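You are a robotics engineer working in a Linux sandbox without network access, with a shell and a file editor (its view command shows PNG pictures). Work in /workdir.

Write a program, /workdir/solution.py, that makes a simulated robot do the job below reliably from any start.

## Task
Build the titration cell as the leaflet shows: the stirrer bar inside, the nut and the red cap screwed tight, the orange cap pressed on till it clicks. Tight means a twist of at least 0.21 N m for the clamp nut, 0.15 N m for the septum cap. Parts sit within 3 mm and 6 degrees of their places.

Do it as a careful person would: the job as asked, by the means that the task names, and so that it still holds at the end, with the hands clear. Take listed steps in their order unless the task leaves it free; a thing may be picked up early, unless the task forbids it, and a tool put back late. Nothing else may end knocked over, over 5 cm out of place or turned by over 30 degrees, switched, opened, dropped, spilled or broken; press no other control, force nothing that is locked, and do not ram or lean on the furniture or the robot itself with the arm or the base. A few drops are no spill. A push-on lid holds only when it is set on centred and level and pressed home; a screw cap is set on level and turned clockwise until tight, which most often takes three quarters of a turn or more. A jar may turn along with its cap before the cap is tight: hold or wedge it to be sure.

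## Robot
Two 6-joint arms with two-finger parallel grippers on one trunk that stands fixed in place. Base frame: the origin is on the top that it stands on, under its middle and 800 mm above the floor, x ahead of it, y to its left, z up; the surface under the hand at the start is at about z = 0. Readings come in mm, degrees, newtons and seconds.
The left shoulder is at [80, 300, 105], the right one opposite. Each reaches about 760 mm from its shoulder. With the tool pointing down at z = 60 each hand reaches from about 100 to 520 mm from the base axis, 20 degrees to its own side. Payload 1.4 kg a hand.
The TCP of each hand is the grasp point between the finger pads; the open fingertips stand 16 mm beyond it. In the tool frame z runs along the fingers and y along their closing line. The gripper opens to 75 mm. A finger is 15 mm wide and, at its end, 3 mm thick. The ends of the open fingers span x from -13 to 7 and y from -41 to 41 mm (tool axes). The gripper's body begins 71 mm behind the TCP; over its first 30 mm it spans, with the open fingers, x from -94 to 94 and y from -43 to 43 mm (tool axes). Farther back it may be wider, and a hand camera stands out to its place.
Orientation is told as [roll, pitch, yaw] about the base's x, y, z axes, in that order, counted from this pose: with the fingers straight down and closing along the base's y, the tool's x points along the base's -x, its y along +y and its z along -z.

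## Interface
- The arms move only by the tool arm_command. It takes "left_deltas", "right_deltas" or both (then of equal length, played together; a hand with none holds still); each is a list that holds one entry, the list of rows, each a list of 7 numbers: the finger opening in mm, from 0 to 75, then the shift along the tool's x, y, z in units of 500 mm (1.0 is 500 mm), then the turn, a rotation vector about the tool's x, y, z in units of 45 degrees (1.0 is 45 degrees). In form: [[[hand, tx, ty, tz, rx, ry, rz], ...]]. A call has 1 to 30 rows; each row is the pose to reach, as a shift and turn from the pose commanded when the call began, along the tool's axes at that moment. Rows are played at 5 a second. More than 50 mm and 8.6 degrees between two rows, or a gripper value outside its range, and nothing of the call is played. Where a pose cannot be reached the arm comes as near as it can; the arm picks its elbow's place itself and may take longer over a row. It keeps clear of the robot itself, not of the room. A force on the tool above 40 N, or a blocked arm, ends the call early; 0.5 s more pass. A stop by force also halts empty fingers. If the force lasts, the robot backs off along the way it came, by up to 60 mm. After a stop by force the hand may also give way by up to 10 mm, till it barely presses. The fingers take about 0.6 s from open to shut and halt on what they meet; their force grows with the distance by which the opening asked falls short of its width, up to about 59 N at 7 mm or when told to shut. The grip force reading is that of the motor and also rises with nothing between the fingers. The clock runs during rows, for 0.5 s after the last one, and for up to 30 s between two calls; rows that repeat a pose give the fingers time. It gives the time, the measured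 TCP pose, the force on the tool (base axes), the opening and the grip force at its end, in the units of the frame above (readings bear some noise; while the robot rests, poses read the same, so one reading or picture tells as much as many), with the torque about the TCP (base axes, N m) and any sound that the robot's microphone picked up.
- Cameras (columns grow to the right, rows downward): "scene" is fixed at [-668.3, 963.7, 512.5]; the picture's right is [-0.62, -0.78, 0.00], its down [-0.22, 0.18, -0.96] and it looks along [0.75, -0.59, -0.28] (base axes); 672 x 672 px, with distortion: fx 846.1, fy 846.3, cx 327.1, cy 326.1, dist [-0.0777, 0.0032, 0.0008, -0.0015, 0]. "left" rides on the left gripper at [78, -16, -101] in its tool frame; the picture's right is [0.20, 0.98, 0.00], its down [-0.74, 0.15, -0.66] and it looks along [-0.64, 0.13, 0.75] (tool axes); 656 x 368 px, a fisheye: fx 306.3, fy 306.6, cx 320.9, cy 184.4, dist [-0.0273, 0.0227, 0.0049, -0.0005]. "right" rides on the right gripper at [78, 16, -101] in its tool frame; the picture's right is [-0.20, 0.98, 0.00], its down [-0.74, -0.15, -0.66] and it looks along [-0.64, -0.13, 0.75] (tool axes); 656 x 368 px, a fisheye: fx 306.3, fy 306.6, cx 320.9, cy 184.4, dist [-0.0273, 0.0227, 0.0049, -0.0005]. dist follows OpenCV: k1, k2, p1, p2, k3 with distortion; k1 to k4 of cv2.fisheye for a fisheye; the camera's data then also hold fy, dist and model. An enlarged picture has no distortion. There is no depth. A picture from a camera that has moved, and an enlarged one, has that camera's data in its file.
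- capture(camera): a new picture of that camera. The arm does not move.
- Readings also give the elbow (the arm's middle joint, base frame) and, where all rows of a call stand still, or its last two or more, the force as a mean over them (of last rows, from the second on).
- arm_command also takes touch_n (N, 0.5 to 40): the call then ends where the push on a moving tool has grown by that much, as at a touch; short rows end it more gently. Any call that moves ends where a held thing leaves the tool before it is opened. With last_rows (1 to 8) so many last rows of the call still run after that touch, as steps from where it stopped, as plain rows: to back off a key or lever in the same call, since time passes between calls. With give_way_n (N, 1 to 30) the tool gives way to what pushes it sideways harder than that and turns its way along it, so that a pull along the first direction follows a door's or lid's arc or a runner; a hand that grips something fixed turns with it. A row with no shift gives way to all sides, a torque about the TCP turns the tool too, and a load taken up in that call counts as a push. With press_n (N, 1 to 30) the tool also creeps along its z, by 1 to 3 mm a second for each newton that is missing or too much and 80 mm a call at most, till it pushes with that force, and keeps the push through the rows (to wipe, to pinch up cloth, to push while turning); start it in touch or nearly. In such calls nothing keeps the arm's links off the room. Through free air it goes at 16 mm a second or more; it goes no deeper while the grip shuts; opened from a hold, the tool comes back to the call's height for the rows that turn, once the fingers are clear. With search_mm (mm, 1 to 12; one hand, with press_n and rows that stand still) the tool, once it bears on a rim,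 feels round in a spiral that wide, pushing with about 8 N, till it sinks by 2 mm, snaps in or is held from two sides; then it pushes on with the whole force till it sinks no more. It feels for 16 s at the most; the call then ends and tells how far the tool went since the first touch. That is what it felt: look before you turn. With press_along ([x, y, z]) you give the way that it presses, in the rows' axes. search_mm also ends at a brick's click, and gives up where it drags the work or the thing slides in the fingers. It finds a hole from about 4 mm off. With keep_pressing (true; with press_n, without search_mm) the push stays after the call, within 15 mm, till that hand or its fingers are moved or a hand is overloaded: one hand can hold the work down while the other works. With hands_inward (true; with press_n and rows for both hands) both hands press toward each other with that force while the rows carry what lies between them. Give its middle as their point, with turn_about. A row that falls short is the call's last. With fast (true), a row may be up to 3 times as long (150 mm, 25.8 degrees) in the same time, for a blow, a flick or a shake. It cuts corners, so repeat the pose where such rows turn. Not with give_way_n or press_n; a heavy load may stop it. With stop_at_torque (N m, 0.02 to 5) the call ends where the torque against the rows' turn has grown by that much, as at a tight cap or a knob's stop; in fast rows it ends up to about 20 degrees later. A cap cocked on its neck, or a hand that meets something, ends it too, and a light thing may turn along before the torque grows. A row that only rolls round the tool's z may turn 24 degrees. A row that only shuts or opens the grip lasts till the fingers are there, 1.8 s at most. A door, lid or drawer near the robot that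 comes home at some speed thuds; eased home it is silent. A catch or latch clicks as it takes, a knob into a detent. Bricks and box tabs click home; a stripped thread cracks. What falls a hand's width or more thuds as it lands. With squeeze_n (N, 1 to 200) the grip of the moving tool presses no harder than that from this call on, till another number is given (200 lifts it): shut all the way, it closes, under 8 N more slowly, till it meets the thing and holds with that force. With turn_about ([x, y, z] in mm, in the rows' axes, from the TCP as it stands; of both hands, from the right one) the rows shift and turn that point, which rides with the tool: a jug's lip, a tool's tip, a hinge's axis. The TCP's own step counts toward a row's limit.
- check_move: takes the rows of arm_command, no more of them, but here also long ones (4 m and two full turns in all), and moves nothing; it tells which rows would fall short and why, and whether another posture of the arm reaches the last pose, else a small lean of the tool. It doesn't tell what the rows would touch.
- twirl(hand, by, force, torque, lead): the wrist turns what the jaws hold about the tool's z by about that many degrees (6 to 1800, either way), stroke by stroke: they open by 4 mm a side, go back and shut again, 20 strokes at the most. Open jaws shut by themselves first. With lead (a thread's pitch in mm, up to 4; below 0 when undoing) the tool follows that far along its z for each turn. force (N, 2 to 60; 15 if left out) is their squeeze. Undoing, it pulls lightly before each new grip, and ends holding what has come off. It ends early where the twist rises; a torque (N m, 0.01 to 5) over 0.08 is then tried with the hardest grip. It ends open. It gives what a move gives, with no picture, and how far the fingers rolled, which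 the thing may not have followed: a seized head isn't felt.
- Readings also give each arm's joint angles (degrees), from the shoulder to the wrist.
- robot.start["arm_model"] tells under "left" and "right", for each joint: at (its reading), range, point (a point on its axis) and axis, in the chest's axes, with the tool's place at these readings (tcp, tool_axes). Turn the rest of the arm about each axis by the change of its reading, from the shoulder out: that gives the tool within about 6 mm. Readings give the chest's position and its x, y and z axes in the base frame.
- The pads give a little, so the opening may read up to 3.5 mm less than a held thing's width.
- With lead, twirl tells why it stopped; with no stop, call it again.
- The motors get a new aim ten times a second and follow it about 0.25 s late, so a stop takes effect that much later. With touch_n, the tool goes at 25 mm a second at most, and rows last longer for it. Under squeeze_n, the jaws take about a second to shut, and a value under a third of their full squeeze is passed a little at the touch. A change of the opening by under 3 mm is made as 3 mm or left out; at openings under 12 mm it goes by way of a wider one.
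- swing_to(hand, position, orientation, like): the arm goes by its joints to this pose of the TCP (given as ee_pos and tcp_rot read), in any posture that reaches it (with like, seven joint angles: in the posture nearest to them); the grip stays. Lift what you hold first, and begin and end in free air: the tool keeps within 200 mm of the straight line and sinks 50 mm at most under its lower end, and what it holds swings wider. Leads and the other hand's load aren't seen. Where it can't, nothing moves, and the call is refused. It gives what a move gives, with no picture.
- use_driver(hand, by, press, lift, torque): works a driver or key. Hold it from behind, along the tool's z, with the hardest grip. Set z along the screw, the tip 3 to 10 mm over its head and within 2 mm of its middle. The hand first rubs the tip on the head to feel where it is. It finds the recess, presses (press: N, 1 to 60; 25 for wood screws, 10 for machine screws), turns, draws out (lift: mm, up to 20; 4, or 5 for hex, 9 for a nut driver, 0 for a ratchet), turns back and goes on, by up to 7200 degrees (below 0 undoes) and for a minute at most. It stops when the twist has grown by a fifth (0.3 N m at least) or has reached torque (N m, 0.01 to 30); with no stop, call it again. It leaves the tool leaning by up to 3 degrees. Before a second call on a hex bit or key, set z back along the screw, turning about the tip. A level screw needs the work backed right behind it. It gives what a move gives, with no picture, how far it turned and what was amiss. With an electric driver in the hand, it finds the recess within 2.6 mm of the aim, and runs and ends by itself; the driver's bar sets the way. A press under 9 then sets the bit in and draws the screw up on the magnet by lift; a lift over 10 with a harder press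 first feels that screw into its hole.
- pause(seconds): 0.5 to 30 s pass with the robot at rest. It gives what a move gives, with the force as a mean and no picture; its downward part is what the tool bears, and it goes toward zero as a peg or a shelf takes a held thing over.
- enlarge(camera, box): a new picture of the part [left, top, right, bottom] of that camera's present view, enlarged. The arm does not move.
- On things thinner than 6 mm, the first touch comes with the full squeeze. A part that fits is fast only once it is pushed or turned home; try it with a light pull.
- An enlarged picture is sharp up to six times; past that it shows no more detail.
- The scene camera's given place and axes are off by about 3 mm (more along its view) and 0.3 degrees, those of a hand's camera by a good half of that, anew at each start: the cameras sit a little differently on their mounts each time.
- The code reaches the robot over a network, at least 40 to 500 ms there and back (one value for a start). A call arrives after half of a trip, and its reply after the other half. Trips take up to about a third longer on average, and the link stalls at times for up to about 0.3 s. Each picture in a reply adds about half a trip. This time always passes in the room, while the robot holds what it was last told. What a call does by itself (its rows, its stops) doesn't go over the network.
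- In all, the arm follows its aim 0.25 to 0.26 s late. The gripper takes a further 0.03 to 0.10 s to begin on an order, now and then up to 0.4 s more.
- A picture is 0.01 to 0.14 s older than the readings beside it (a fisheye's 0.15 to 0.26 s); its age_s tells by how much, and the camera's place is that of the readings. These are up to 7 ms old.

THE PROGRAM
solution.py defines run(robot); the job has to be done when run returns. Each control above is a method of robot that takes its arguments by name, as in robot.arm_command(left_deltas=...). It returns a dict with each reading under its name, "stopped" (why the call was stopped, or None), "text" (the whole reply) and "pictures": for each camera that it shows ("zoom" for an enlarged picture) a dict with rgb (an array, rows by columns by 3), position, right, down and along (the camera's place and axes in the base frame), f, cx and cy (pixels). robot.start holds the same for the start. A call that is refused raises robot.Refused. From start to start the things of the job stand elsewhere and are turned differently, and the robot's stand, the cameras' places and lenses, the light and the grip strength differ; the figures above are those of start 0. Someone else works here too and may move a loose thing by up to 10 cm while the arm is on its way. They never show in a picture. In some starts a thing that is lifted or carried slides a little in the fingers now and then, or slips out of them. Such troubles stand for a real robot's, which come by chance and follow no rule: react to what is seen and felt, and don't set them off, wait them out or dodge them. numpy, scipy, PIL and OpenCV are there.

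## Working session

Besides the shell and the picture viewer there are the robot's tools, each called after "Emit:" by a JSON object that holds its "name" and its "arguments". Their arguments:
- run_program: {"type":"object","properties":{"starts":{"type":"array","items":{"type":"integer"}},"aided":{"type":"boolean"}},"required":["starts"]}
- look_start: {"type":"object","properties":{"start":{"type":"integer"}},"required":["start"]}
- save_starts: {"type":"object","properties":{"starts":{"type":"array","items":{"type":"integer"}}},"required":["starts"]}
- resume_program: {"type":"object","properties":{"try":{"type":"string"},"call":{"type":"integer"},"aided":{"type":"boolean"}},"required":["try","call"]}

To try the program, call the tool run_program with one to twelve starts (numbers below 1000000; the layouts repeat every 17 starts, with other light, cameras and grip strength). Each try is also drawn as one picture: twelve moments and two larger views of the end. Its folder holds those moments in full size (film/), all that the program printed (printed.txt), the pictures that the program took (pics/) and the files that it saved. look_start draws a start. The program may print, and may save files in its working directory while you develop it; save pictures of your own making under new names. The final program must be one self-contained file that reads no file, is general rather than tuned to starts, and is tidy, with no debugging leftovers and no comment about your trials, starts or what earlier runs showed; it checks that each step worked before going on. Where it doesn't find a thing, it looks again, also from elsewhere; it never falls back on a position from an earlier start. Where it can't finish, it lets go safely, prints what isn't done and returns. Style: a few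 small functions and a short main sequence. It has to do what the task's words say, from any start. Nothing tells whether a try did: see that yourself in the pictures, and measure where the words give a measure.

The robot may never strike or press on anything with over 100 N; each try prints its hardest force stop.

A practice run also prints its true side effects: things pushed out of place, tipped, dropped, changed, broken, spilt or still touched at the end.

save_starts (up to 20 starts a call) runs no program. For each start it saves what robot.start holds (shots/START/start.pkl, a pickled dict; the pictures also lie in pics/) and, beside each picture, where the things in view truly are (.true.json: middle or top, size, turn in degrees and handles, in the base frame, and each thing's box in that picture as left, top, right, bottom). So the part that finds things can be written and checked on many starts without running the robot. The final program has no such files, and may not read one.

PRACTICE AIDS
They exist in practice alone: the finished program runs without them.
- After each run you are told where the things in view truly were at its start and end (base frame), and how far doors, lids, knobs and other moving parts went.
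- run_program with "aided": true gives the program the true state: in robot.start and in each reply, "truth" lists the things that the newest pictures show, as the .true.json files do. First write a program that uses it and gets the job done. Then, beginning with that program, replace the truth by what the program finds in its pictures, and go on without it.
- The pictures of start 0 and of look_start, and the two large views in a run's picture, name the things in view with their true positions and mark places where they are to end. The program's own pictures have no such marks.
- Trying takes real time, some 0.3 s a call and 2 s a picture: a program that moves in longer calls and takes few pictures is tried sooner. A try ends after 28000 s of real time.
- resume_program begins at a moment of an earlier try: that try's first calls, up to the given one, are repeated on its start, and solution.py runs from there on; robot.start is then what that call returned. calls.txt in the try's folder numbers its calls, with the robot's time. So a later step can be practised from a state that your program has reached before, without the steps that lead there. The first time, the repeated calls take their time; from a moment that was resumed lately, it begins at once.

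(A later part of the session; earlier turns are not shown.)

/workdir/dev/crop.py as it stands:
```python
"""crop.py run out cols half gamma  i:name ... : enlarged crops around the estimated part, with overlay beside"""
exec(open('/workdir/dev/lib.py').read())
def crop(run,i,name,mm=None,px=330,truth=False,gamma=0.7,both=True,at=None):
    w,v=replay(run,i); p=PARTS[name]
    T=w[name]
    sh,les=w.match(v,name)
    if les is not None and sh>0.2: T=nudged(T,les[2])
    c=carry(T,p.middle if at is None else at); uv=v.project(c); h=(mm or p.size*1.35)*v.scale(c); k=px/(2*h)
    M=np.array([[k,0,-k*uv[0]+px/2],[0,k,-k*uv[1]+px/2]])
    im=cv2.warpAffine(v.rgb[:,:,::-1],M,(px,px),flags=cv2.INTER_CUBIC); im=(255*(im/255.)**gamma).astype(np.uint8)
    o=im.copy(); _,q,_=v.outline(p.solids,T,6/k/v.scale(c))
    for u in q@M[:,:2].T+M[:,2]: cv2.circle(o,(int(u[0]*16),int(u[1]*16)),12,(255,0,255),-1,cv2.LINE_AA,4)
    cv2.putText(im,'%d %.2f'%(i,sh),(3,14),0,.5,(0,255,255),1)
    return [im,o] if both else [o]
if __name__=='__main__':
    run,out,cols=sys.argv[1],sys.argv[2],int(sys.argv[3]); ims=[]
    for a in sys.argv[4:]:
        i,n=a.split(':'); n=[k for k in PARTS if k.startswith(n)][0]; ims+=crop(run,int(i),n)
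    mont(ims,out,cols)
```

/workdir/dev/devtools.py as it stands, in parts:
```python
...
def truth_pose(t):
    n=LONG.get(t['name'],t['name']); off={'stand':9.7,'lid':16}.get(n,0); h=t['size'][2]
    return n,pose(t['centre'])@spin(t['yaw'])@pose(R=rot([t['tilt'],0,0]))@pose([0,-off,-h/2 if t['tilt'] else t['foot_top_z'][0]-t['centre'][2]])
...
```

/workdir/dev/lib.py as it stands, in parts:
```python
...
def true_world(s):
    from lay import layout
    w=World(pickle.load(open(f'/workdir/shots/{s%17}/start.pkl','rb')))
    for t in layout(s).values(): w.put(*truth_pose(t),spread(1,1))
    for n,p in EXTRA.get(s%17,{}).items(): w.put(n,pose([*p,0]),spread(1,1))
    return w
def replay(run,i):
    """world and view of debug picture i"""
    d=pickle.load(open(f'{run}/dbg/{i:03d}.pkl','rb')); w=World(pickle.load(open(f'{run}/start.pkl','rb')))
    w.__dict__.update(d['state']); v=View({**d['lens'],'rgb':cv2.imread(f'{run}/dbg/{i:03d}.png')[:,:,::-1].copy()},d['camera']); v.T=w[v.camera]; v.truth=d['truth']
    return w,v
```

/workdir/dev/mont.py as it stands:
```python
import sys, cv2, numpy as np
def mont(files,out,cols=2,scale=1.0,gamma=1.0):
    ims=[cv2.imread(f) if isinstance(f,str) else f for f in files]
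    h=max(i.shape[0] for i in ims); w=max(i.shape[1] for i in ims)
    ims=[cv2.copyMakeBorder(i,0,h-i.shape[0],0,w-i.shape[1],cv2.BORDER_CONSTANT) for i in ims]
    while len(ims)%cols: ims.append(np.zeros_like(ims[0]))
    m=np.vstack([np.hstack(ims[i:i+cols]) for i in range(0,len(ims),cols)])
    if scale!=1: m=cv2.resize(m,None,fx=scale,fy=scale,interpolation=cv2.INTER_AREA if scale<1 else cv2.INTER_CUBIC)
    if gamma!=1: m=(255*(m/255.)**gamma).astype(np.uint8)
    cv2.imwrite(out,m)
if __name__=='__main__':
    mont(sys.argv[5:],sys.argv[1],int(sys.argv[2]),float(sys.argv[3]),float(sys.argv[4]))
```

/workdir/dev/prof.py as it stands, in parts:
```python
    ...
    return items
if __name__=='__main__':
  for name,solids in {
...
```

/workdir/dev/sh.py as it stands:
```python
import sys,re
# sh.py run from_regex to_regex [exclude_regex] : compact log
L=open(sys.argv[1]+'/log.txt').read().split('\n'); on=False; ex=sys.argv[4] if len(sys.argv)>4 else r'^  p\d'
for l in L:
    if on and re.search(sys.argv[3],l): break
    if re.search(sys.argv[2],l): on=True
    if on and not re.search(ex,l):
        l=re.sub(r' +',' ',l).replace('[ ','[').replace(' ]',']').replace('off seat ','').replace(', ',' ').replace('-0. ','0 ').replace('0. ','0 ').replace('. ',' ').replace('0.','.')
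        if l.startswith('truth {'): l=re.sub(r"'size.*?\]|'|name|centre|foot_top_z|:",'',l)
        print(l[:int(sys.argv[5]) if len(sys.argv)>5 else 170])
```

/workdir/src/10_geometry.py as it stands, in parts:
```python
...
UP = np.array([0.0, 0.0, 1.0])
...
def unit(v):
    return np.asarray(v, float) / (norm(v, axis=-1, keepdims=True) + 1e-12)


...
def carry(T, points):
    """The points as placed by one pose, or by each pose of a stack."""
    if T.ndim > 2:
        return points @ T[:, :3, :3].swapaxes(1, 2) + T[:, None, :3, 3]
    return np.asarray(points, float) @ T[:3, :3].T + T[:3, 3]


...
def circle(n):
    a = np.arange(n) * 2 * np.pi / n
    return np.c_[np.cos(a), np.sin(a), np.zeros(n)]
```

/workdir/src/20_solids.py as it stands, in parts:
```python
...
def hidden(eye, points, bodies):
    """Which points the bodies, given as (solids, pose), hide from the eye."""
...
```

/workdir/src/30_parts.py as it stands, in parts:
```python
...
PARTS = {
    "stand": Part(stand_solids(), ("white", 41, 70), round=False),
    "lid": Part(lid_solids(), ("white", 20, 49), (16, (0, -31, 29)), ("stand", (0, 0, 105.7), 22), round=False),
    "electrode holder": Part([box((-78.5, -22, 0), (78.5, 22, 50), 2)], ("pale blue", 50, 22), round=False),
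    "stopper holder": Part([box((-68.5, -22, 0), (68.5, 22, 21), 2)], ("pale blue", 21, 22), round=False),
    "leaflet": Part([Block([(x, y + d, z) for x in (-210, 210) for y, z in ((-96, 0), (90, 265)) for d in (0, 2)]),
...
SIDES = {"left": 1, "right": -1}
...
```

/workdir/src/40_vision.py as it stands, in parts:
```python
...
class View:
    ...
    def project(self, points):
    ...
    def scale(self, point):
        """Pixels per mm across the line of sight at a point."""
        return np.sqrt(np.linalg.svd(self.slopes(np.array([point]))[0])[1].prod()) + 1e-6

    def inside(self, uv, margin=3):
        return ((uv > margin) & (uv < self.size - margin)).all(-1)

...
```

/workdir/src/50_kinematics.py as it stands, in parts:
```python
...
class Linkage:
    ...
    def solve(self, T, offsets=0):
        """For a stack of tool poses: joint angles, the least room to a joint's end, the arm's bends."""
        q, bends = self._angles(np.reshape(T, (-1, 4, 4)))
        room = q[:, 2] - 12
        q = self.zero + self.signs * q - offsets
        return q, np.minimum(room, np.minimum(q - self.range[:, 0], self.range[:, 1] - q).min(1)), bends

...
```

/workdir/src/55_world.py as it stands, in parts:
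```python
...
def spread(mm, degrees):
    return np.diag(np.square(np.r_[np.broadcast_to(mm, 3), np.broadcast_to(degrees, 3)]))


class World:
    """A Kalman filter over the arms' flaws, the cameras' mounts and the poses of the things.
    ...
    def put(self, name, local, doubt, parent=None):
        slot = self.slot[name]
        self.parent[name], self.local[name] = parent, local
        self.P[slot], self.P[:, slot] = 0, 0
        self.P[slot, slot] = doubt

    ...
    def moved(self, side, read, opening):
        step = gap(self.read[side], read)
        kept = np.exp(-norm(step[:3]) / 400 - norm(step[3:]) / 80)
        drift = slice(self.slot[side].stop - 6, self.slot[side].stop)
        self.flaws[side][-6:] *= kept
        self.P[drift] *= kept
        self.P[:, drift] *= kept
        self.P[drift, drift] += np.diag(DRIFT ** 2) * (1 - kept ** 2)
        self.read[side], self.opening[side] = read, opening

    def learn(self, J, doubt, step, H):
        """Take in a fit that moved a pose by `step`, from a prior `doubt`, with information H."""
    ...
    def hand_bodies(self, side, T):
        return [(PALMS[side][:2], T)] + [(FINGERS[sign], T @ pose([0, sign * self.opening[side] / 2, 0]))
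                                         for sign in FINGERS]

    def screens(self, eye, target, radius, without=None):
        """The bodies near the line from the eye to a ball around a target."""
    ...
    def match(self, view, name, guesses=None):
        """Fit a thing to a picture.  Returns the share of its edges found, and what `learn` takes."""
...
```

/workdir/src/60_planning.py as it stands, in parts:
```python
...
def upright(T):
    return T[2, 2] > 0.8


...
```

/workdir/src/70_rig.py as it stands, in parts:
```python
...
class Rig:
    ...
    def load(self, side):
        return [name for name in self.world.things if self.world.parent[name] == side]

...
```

View /tmp/a.png

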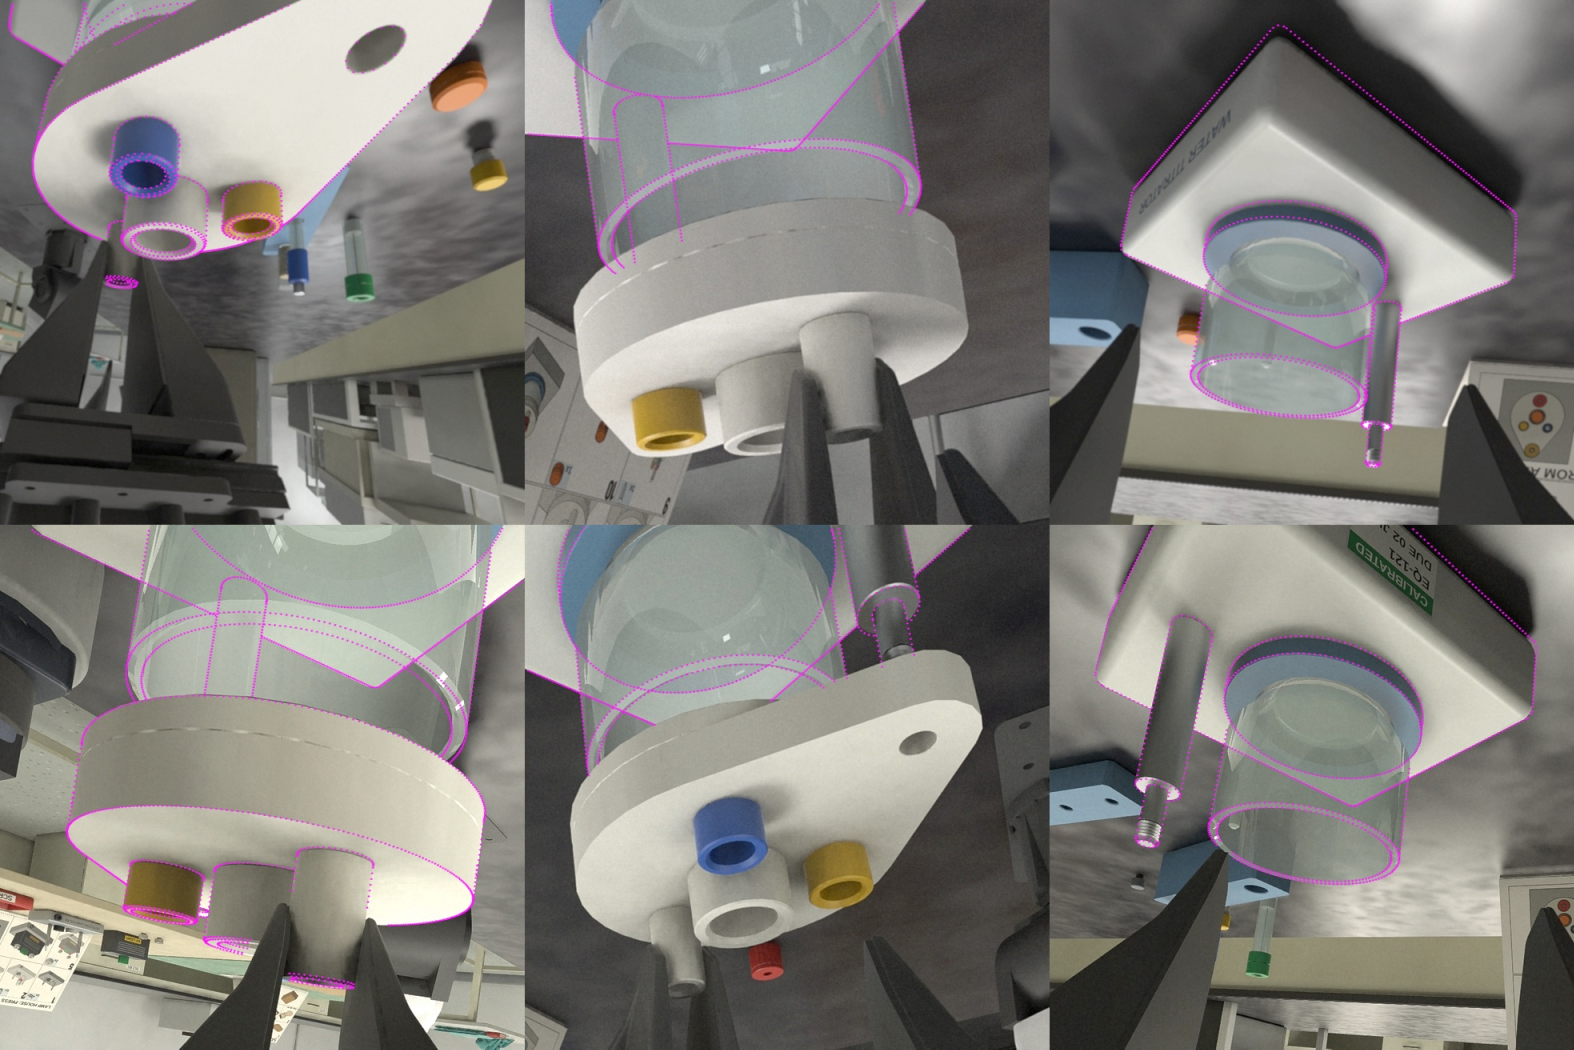

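```bash
cd /workdir
cat > /tmp/q.py <<'EOF'
exec(open('/workdir/dev/lib.py').read())
for i in range(30,60):
    d=pickle.load(open(f'runs/015_start6/dbg/{i:03d}.pkl','rb'))
    if 160<=d['call']<=205:
        w,v=replay('runs/015_start6',i); q,room,b=w.links['left'].solve(w.read['left']); print(i,d['call'],q,room,b[0,2:])
EOF
python3 /tmp/q.py; python3 dev/sh.py runs/015_start6 '== septum' '== red' '^  p\d|eased|over'|cut -c1-120;  python3 dev/sh.py runs/015_start6 '== yellow' '== drying' '^  p\d|eased' | cut -c1-150
```

```text
35 160 [[52.76 34.63 58.6  48.51 81.7  -8.88]] [32.87] [[312.75 -32.95 368.38]
 [340.46 -69.4  310.32]]
36 168 [[ 61.01  47.19  34.7   69.93 119.35  42.95]] [8.96] [[ 276.84  -91.83  378.43]
 [ 293.77 -122.38  313.24]]
37 186 [[ 61.42  54.61  20.3   78.58 121.97  48.  ]] [-5.44] [[ 278.03 -100.77  379.67]
 [ 293.82 -129.76  313.49]]
38 202 [[ 61.68  55.97  18.48  80.55 122.44  47.94]] [-7.26] [[ 277.42 -104.05  376.27]
 [ 292.25 -131.57  309.25]]
== septum
right None held [6.2 -.1 23.8] [-.4 0 -.9] 13.3
 down c457 [0 .2 4.] tilt 1.3 lag [.1 .1 -9.2 -.9 .9 .4] F [.9 .0 3.2] [-.02 .03 .02] q4 65 g 13.1
 seen c460 [-.8 -.2 5.1] tilt 1.2 lag [.8 1.1 -3.5 -.8 .8 .4] F [-1.2 -.9 -1.0] [.03 -.05 .03] q4 66 g 13.1
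 pressed 5 c462 [-.3 .6 6.5] tilt .9 lag [.2 .3 -5 -.7 .5 .2] F [-.9 -.6 -2.0] [.01 -.02 -.02] q4 66 g 13.1
 pressed 10 c464 [-.5 .9 2.7] tilt .5 lag [.2 -.2 -1.3 -.4 .1 .4] F [-1.0 -.9 -1.9] [.01 -.03 -.02] q4 66 g 13.1
 pressed 20 c466 [-.3 .1 1.4] tilt .3 lag [0 .5 0 -.3 0 .5] F [.7 .1 -.5] [.0 .01 -.01] q4 66 g 13.1
 end c470 [-.4 0 .1] tilt .3 lag [.2 1.6 -6 -1 .8 .5] F [-1.1 .1 -.9] [.05 -.02 .0] q4 75 g 27.0
truth { septum  [342.0 -49.0 154.0]  yaw 156.0 tilt 0  [146.0 162.0]}
== yellow stopper
right None held [9.6 0 35.5] [-.4 0 -.9] 16.3
 over c734 [-.2 0 16.8] tilt .1 lag [0 0 0 0 0 .] F [.5 -.2 .7] [-.02 .06 .02] q4 67 g 16.3
 down c739 [.4 1.4 -.3] tilt .7 lag [-.5 -1.3 -6.8 -.4 .6 .1] F [1.0 .6 6.9] [-.04 .05 .02] q4 62 g 16.3
 seen c742 [.9 .9 -.5] tilt .8 lag [-.8 -.9 -2.9 -.4 .6 .1] F [-.1 -.3 3.4] [-.06 .06 .02] q4 62 g 16.3
 pressed 5 c744 [.3 1.5 -.4] tilt .6 lag [-.3 -1.6 -3 -.3 .4 -.] F [.8 -.3 2.5] [-.04 .09 .01] q4 62 g 16.3
 pressed 10 c746 [1.1 .8 -.6] tilt .8 lag [-1 -.8 -2.8 -.4 .6 .1] F [-2.1 -.7 .8] [.05 .0 .06] q4 62 g 16.3
 pressed 20 c748 [.9 1.1 -.5] tilt .7 lag [-.9 -1 -2.9 -.6 .4 .] F [-1.1 -1.9 1.9] [-.02 .0 .04] q4 62 g 16.3
 end c752 [1 1 -.4] tilt .2 lag [-.9 0 2.3 -.1 -.1 -.1] F [-1.7 -.9 -.9] [.04 .0 .0] q4 70 g 3.4
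truth { yellow stopper  [335.0 -102.0 14.0]  yaw 154.0 tilt 0  [124.0 156.0]}
== blue electrode
right None held [55.4 -.7 94.4] [-.5 0 -.8] 15.5
 over c801 [.6 .3 8.8] tilt .2 lag [-.5 .1 -1 -.1 .1 .1] F [-.2 .9 .7] [-.03 .05 -.01] q4 68 g 15.6
 down c808 [1.8 .4 .3] tilt .9 lag [-1.5 .1 -7.3 -.5 .6 .2] F [.8 .5 5.1] [-.05 .1 -.01] q4 48 g 15.6
 seen c811 [.7 .7 .1] tilt .5 lag [-1.3 -.4 -3.9 -.5 .6 .2] F [-1.6 -.1 -1.0] [.01 .03 .0] q4 48 g 15.6
 pressed 5 c813 [1 .3 .1] tilt .5 lag [-1.6 0 -3.9 -.5 .6 .1] F [-.4 -.6 .8] [.01 .02 .0] q4 48 g 15.6
 pressed 10 c815 [.4 1.6 .1] tilt .5 lag [-.9 -1.4 -3.9 -.4 .6 .] F [-.3 -1.0 1.0] [.0 .05 .03] q4 48 g 15.6
 pressed 20 c817 [1.4 .9 .3] tilt .6 lag [-1.7 -.6 -4.1 -.5 .7 .2] F [-.7 -.2 .8] [.01 -.01 .04] q4 48 g 15.6
 end c821 [.4 .6 -.1] tilt .2 lag [-1.3 .3 -1.3 -.4 .7 .2] F [-1.2 -.9 -1.2] [.03 -.04 .03] q4 55 g 28.6
truth { blue indicator electrode  [378.0 -92.0 121.0]  yaw -55.0 tilt 0  [62.0 18.0]}
== green electrode
right [[1 0 0 14.]
 [0 1 0 -2.]
 [0 0 1 .]
 [0 0 0 1.]] held [26 .2 10.] [-.3 0 -1.] 24.8
 ! 843 ['right hand out of reach approached as far as the arm can: row 25 (row 25: joint 4 at its end (1 is at the shoulder); short by 9.0 mm and 4.0 
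 ! 844 ['right hand out of reach approached as far as the arm can: row 4 (row 4: joint 4 at its end (1 is at the shoulder); short by 7.0 mm and 3.0 de
 ! 847 ['right hand out of reach approached as far as the arm can: row 4 (row 4: joint 4 at its end (1 is at the shoulder); short by 7.0 mm and 3.0 de
 ! 850 ['right hand out of reach approached as far as the arm can: row 4 (row 4: joint 4 at its end (1 is at the shoulder); short by 6.0 mm and 3.0 de
 ! 853 ['right hand out of reach approached as far as the arm can: row 3 (row 3: joint 4 at its end (1 is at the shoulder); short by 7.0 mm and 3.0 de
 over c853 [4.1 -191.7 145.5] tilt 21.4 lag [0 0 0 0 0 .] F [-.5 -.2 -.4] [-.01 .0 -.04] q4 88 g 24.8
 down c894 [12.4 -184.4 -7.4] tilt 23.2 lag [-7.9 -6.4 -6.4 -.4 1.8 -.5] F [-.6 -.2 3.9] [.01 -.01 .02] q4 37 g 24.8
 seen c897 [1.8 -186.2 -72.3] tilt 22.9 lag [-7.8 -6.5 -2.1 -.4 1.8 -.6] F [-.3 -1.2 .9] [-.01 -.04 .01] q4 37 g 24.8
 pressed 5 c899 [1.9 -187.3 -72.2] tilt 22.9 lag [-7.7 -5.5 -2.1 -.4 1.9 -.6] F [-1.8 .4 1.7] [-.01 -.06 -.05] q4 37 g 24.8
 pressed 10 c901 [1.5 -187.4 -72.] tilt 23.0 lag [-7.2 -5.1 -2.2 -.5 1.9 -.7] F [-1.0 .3 -.6] [.02 -.14 -.01] q4 37 g 24.8
 pressed 20 c903 [-6.5 -188 -84.9] tilt 19.6 lag [4.2 -4.1 9.2 -.2 -1.7 -.4] F [-.8 .7 -.6] [-.01 .04 .02] q4 39 g 24.1
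 end c907 [-6.6 -188.5 -84.3] tilt 19.7 lag [-2.4 -5.1 4.7 -.5 0 -.5] F [-.2 .2 .0] [.0 -.01 .01] q4 46 g 38.2
truth { green generator electrode  [352.0 -21.0 12.0]  yaw 144.0 tilt 88  [-8.0 32.0]}
```

```bash
cd /workdir; cat > dev/t20.py <<'EOF'
exec(open('/workdir/dev/lib.py').read())
import matplotlib; matplotlib.use('Agg'); import matplotlib.pyplot as plt
runs=sorted(glob.glob('runs/013_*')); tiles={n:[] for n in PARTS}
for run in runs:
    got=set()
    for i in range(1,13):
        w,v=replay(run,i)
        for n,t in v.truth.items():
            if 'box' in t and n not in got and PARTS[n].round:
                l,tp,r,b=t['box']; c=((l+r)/2,(tp+b)/2)
                if 30<c[0]<626 and 25<c[1]<340:
                    h=max(16,max(r-l,b-tp)*.7); k=50/h; M=np.array([[k,0,50-k*c[0]],[0,k,50-k*c[1]]])
                    tiles[n].append(cv2.warpAffine(v.rgb[:,:,::-1],M,(100,100),flags=cv2.INTER_CUBIC)); got.add(n)
rows=[t for n,ts in tiles.items() if ts for t in (ts+[np.zeros((100,100,3),np.uint8)]*12)[:12]]
mont(rows,'/tmp/a.png',12)
EOF
python3 dev/t20.py 2>&1 | tail -3 || true; sed -i '/matplotlib/d' dev/t20.py; python3 dev/t20.py
```

```text
    import matplotlib; matplotlib.use('Agg'); import matplotlib.pyplot as plt
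    ^^^^^^^^^^^^^^^^^
ModuleNotFoundError: No module named 'matplotlib'Traceback (most recent call last):
  File "/workdir/dev/t20.py", line 14, in <module>
    mont(rows,'/tmp/a.png',12)
    ~~~~^^^^^^^^^^^^^^^^^^^^^^
  File "/workdir/dev/mont.py", line 4, in mont
    h=max(i.shape[0] for i in ims); w=max(i.shape[1] for i in ims)
ValueError: max() iterable argument is empty
```

View /tmp/a.png

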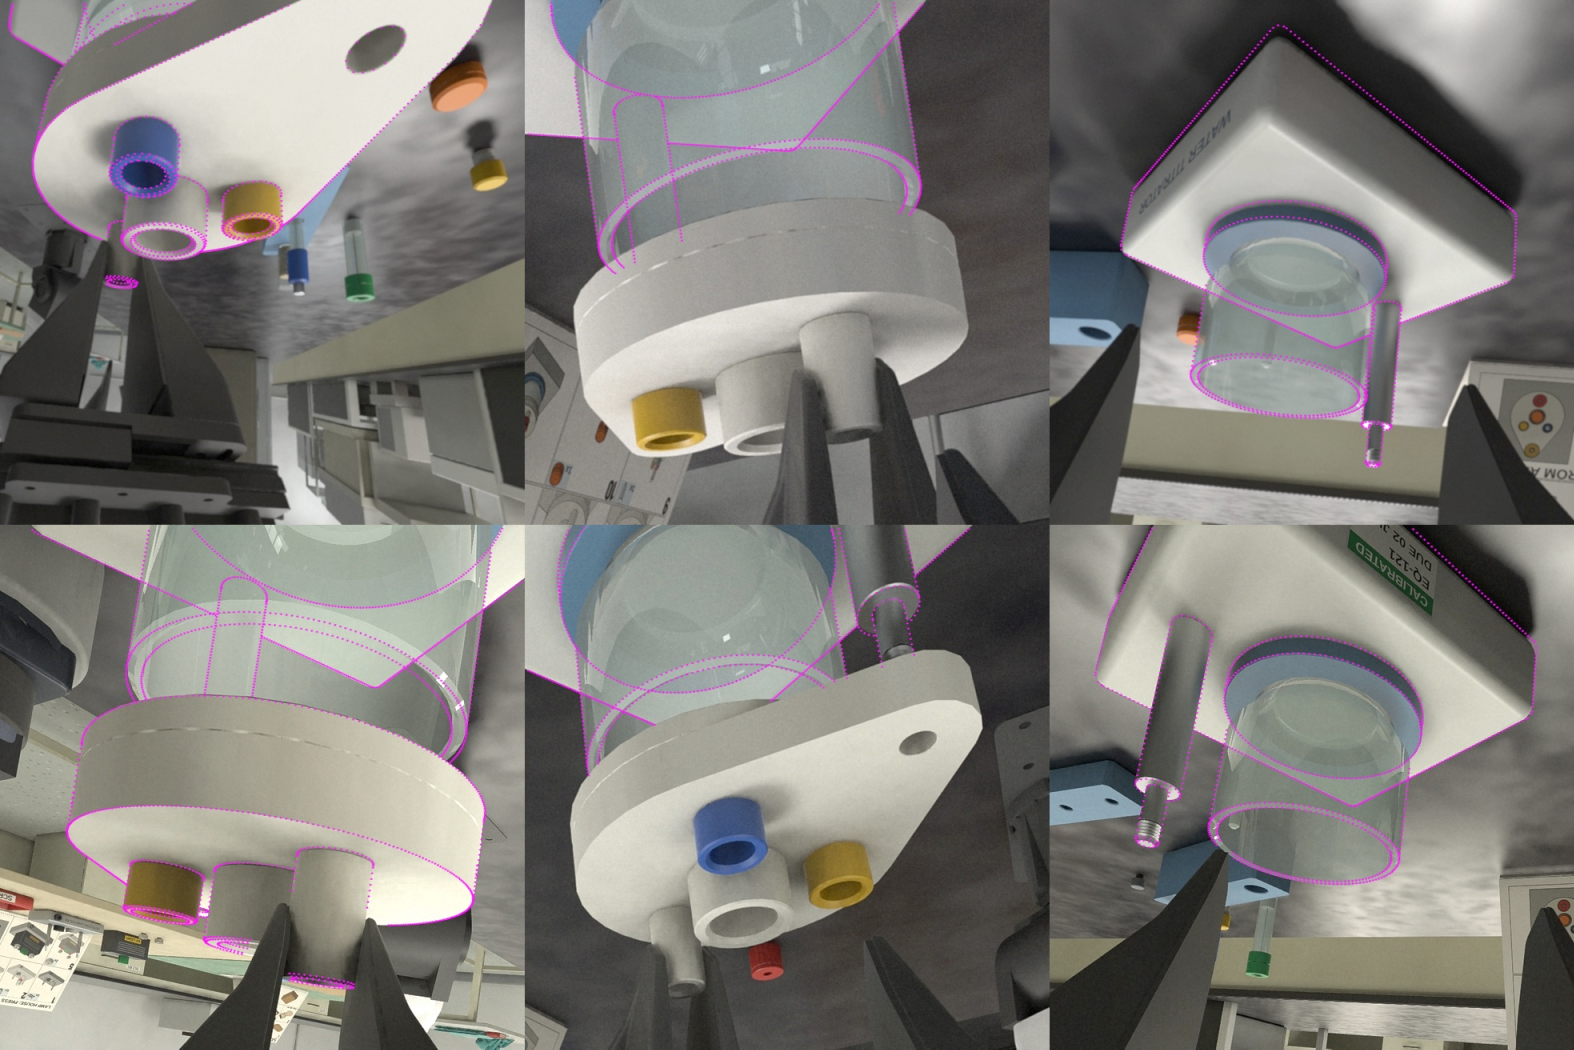

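```bash
cd /workdir; sed -i 's/^DRIFT = .*/DRIFT = np.r_[[1.0] * 3, [0.3] * 3]                    # what else changes from posture to posture/; s|kept = np.exp(-norm(step\[:3\]) / 400 - norm(step\[3:\]) / 80)|kept = np.exp(-norm(step[:3]) / 300 - norm(step[3:]) / 60)|' src/55_world.py
cat > dev/t20.py <<'EOF'
exec(open('/workdir/dev/lib.py').read())
from multiprocessing import Pool
def cal(run):
    s=int(run.split('start')[1]); tw=true_world(s); w=World(pickle.load(open(run+'/start.pkl','rb'))); vs=[replay(run,i) for i in range(1,13)]
    for n in tw.things: w.put(n,tw[n],spread(.5,.4))
    for _,v in vs:
        for n,t in v.truth.items(): w.put(*truth_pose(t),spread(.5,.4) if not t['tilt'] else spread(3,20))
    out=[]
    for rep in range(2):
        for i,(u,v) in enumerate(vs):
            for h in SIDES: w.moved(h,u.read[h],u.opening[h])
            for n in('stand','lid','electrode holder','stopper holder'):
                v.T=w[v.camera]
                if v.inside(v.project(carry(w[n],PARTS[n].middle)),20):
                    sh,les=w.match(v,n)
                    if sh>0.45: w.learn(*les)
            if rep: out.append(dict(flaws={k:x.copy() for k,x in w.flaws.items()},read=dict(w.read),opening=dict(w.opening),parent=dict(w.parent),local=dict(w.local),P=w.P.copy()))
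    pickle.dump(out,open(run+'/cal.pkl','wb'))
def calibrated(run,i):
    w,v=replay(run,i); w.__dict__.update(pickle.load(open(run+'/cal.pkl','rb'))[i-1]); v.T=w[v.camera]; return w,v
RUNS=sorted(glob.glob('/workdir/runs/013_*'))
if __name__=='__main__':
    Pool(2).map(cal,RUNS); tiles={n:[] for n in PARTS if PARTS[n].round}
    for run in RUNS:
        best={}
        for i in range(1,13):
            w,v=calibrated(run,i)
            for n in tiles:
                p=PARTS[n]; P=carry(w[n],UP*p.mark_height); c=v.project(P); sc=v.scale(P)
                scr=w.screens(v.eye,P,20,n)+[b for h in SIDES for b in w.hand_bodies(h,w[h])]
                if v.inside(c,22) and not hidden(v.eye,P+circle(5)*10,scr).any() and sc>best.get(n,(0,))[0]:
                    k=50/(30*sc); M=np.array([[k,0,50-k*c[0]],[0,k,50-k*c[1]]]); best[n]=(sc,cv2.warpAffine(v.rgb[:,:,::-1],M,(100,100),flags=cv2.INTER_CUBIC))
        for n in tiles: tiles[n].append(best[n][1] if n in best else np.zeros((100,100,3),np.uint8))
    mont([t for ts in tiles.values() for t in ts],'/tmp/b.png',12)
EOF
time OMP_NUM_THREADS=1 python3 dev/t20.py
```

```text
real	0m31.262s
user	0m51.701s
sys	0m1.304s
```

View /tmp/b.png

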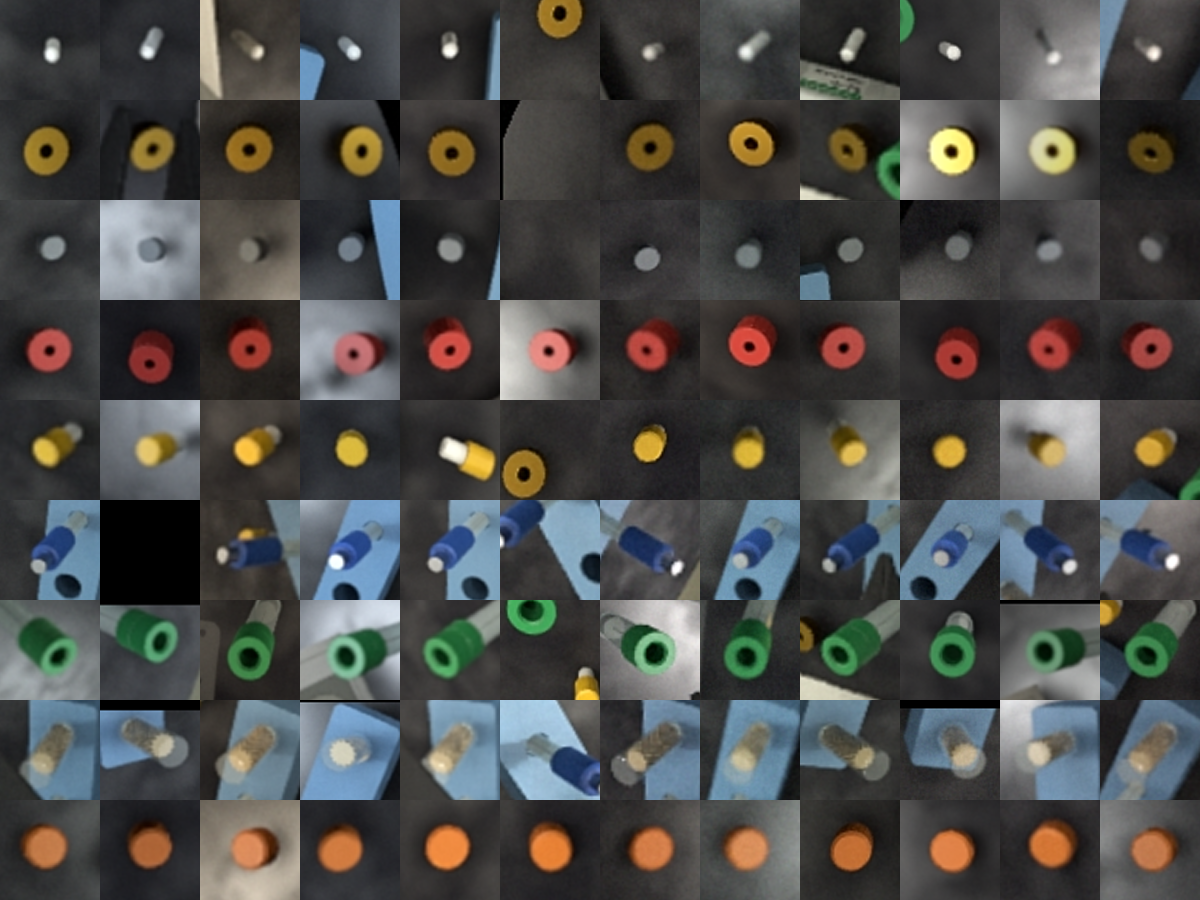

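```bash
cd /workdir; python3 - <<'EOF'
import sys; sys.path.insert(0,'dev')
from mont import mont
mont([f'runs/013_start{s}/dbg/{i:03d}.png' for s in (107,116) for i in (1,2,3,4,5,6,7,8,9,10,11,12)],'/tmp/a.png',4,0.56,0.8)
EOF
```

```text
(no output)
```

View /tmp/a.png

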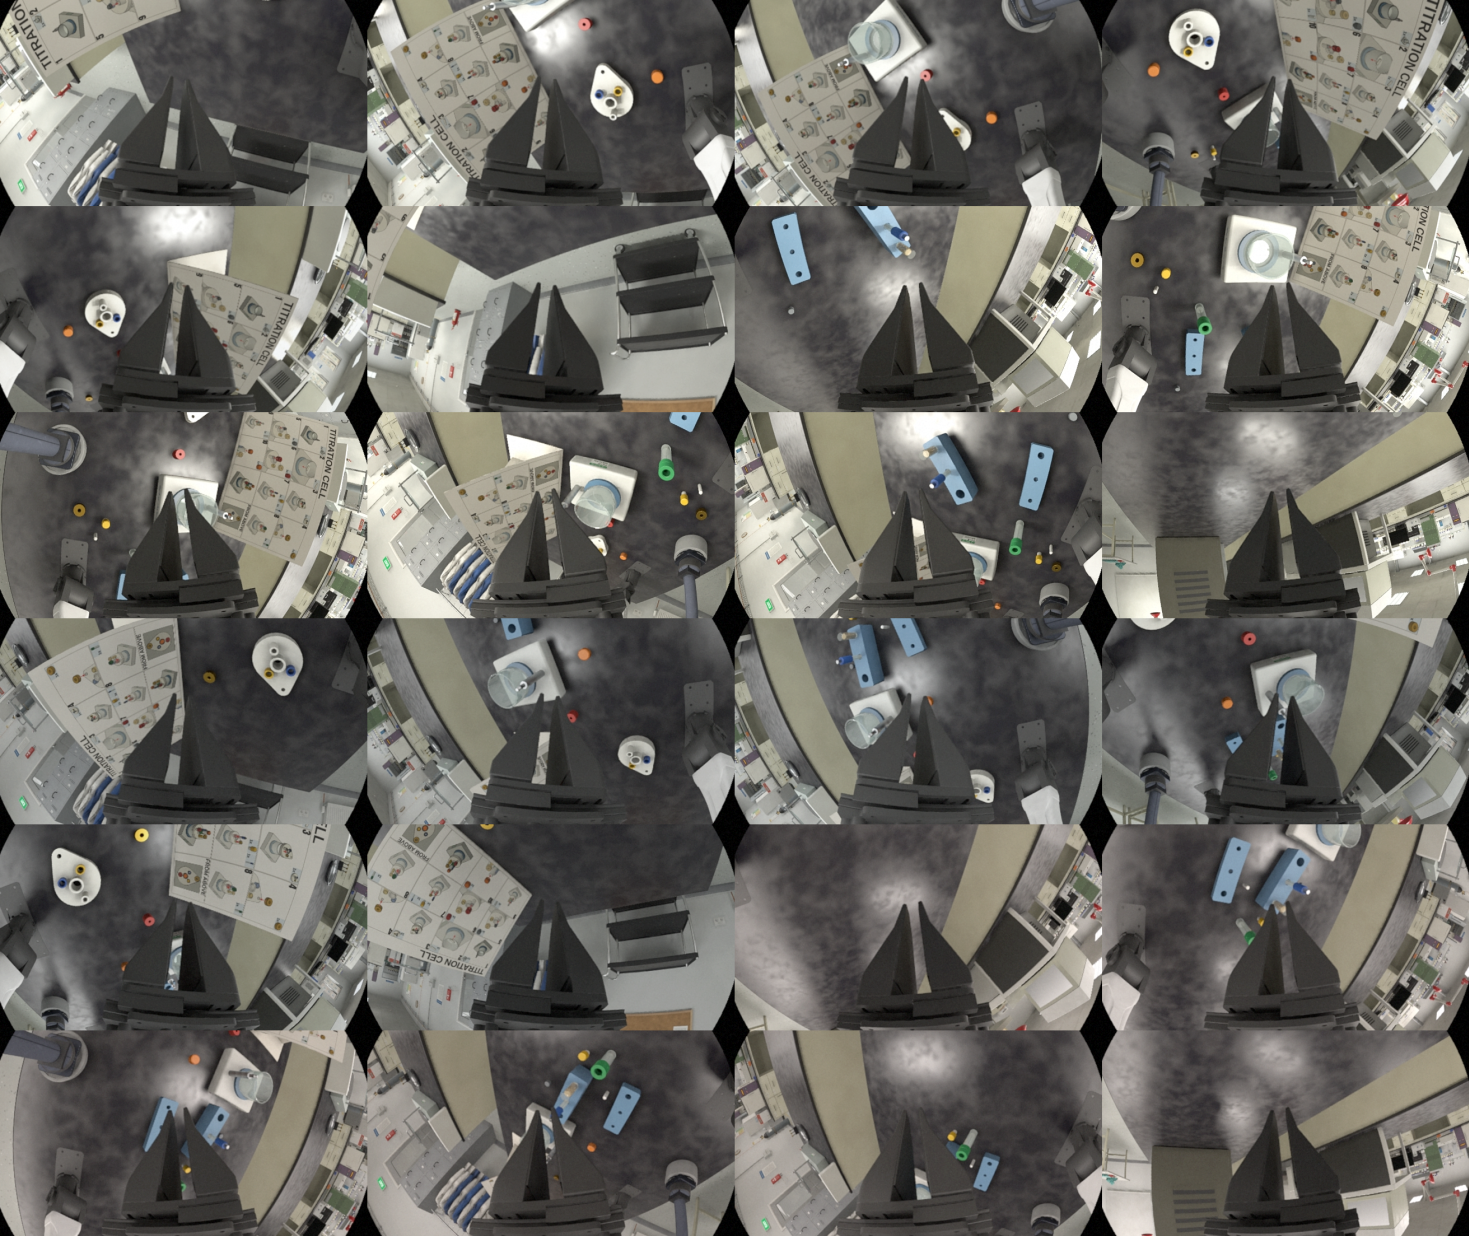

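```bash
cd /workdir; cat > dev/t21.py <<'EOF'
exec(open('/workdir/dev/t20.py').read().split("if __name__")[0])
st={n:[] for n in PARTS}
for run in RUNS:
    for i in range(1,13):
        if '107' in run and i>6: continue
        w,v=calibrated(run,i); chroma=np.median((v.smooth+4)/(v.smooth.mean(2,keepdims=True)+4),axis=(0,1))
        hsv=cv2.cvtColor((v.smooth/chroma/255).astype(np.float32),cv2.COLOR_RGB2HSV)
        for n,p in PARTS.items():
            P=carry(w[n],UP*p.mark_height); v.T=w[v.camera]; ray=unit(P-v.eye); a=unit(np.cross(ray,[1,.3,0])); b=np.cross(ray,a)
            Q=P+circle(10)[:,:2]@[a,b]*p.mark_radius*.55; uv=v.project(Q)
            scr=w.screens(v.eye,P,20,n)+[b for h in SIDES for b in w.hand_bodies(h,w[h])]
            if v.inside(uv,12).all() and v.scale(P)>.55 and not hidden(v.eye,P+circle(6)[:,:2]@[a,b]*(p.mark_radius+3),scr).any():
                x=hsv[uv[:,1].round().astype(int),uv[:,0].round().astype(int)]; x[:,0]=(x[:,0]+60)%360-60; st[n].append(np.r_[np.median(x,0),np.median(hsv[...,2])])
for n,x in st.items():
    x=np.array(x); print('%-17s n%3d'%(n,len(x)),*[k+str(np.percentile(x[:,j],[2,15,50,85,98]).round(2)) for j,k in enumerate('hsv')])
print(np.percentile(x[:,3],[2,50,98]))
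EOF
python3 dev/t21.py
```

```text
stand             n 18 h[164.15 182.62 197.04 200.36 203.23] s[0.06 0.08 0.12 0.16 0.23] v[0.48 0.5  0.55 0.6  0.69]
lid               n 25 h[40.72 45.64 49.47 53.57 60.61] s[0.02 0.04 0.04 0.06 0.06] v[0.57 0.62 0.69 0.81 0.86]
electrode holder  n  5 h[208.13 208.54 209.46 209.91 210.44] s[0.34 0.35 0.38 0.38 0.39] v[0.6  0.61 0.62 0.65 0.67]
stopper holder    n 30 h[206.95 207.34 207.93 208.28 208.77] s[0.35 0.36 0.39 0.4  0.41] v[0.61 0.64 0.68 0.74 0.79]
leaflet           n 11 h[40.58 42.13 44.61 56.66 61.84] s[0.04 0.05 0.06 0.07 0.08] v[0.43 0.46 0.54 0.69 0.71]
stirrer bar       n 33 h[ 35.09  46.22  64.78 136.23 192.9 ] s[0.01 0.01 0.02 0.03 0.04] v[0.39 0.47 0.59 0.71 0.79]
clamp nut         n 33 h[40.44 41.01 41.65 45.17 61.83] s[0.38 0.59 0.73 0.76 0.78] v[0.31 0.37 0.53 0.89 0.98]
septum            n 32 h[200.7  203.05 206.42 210.39 215.22] s[0.04 0.06 0.07 0.07 0.08] v[0.36 0.42 0.48 0.53 0.58]
red cap           n 31 h[0.83 1.49 2.29 2.65 3.06] s[0.42 0.52 0.63 0.68 0.71] v[0.48 0.57 0.68 0.78 0.89]
yellow stopper    n 33 h[42.19 43.11 43.98 44.76 77.63] s[0.02 0.43 0.68 0.74 0.76] v[0.41 0.68 0.8  0.89 0.94]
blue electrode    n 21 h[220.98 221.14 221.76 222.47 222.77] s[0.61 0.63 0.66 0.69 0.71] v[0.32 0.34 0.4  0.51 0.57]
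green electrode   n 37 h[134.67 136.21 137.22 138.16 139.01] s[0.39 0.49 0.63 0.67 0.7 ] v[0.28 0.3  0.36 0.43 0.57]
drying tube       n 26 h[39.   40.27 41.58 46.08 60.72] s[0.14 0.16 0.21 0.24 0.25] v[0.31 0.32 0.42 0.55 0.67]
orange cap        n 40 h[20.62 22.49 23.5  24.79 25.51] s[0.48 0.59 0.7  0.74 0.76] v[0.6  0.75 0.8  0.87 0.92]
[0.21 0.28 0.35]
```

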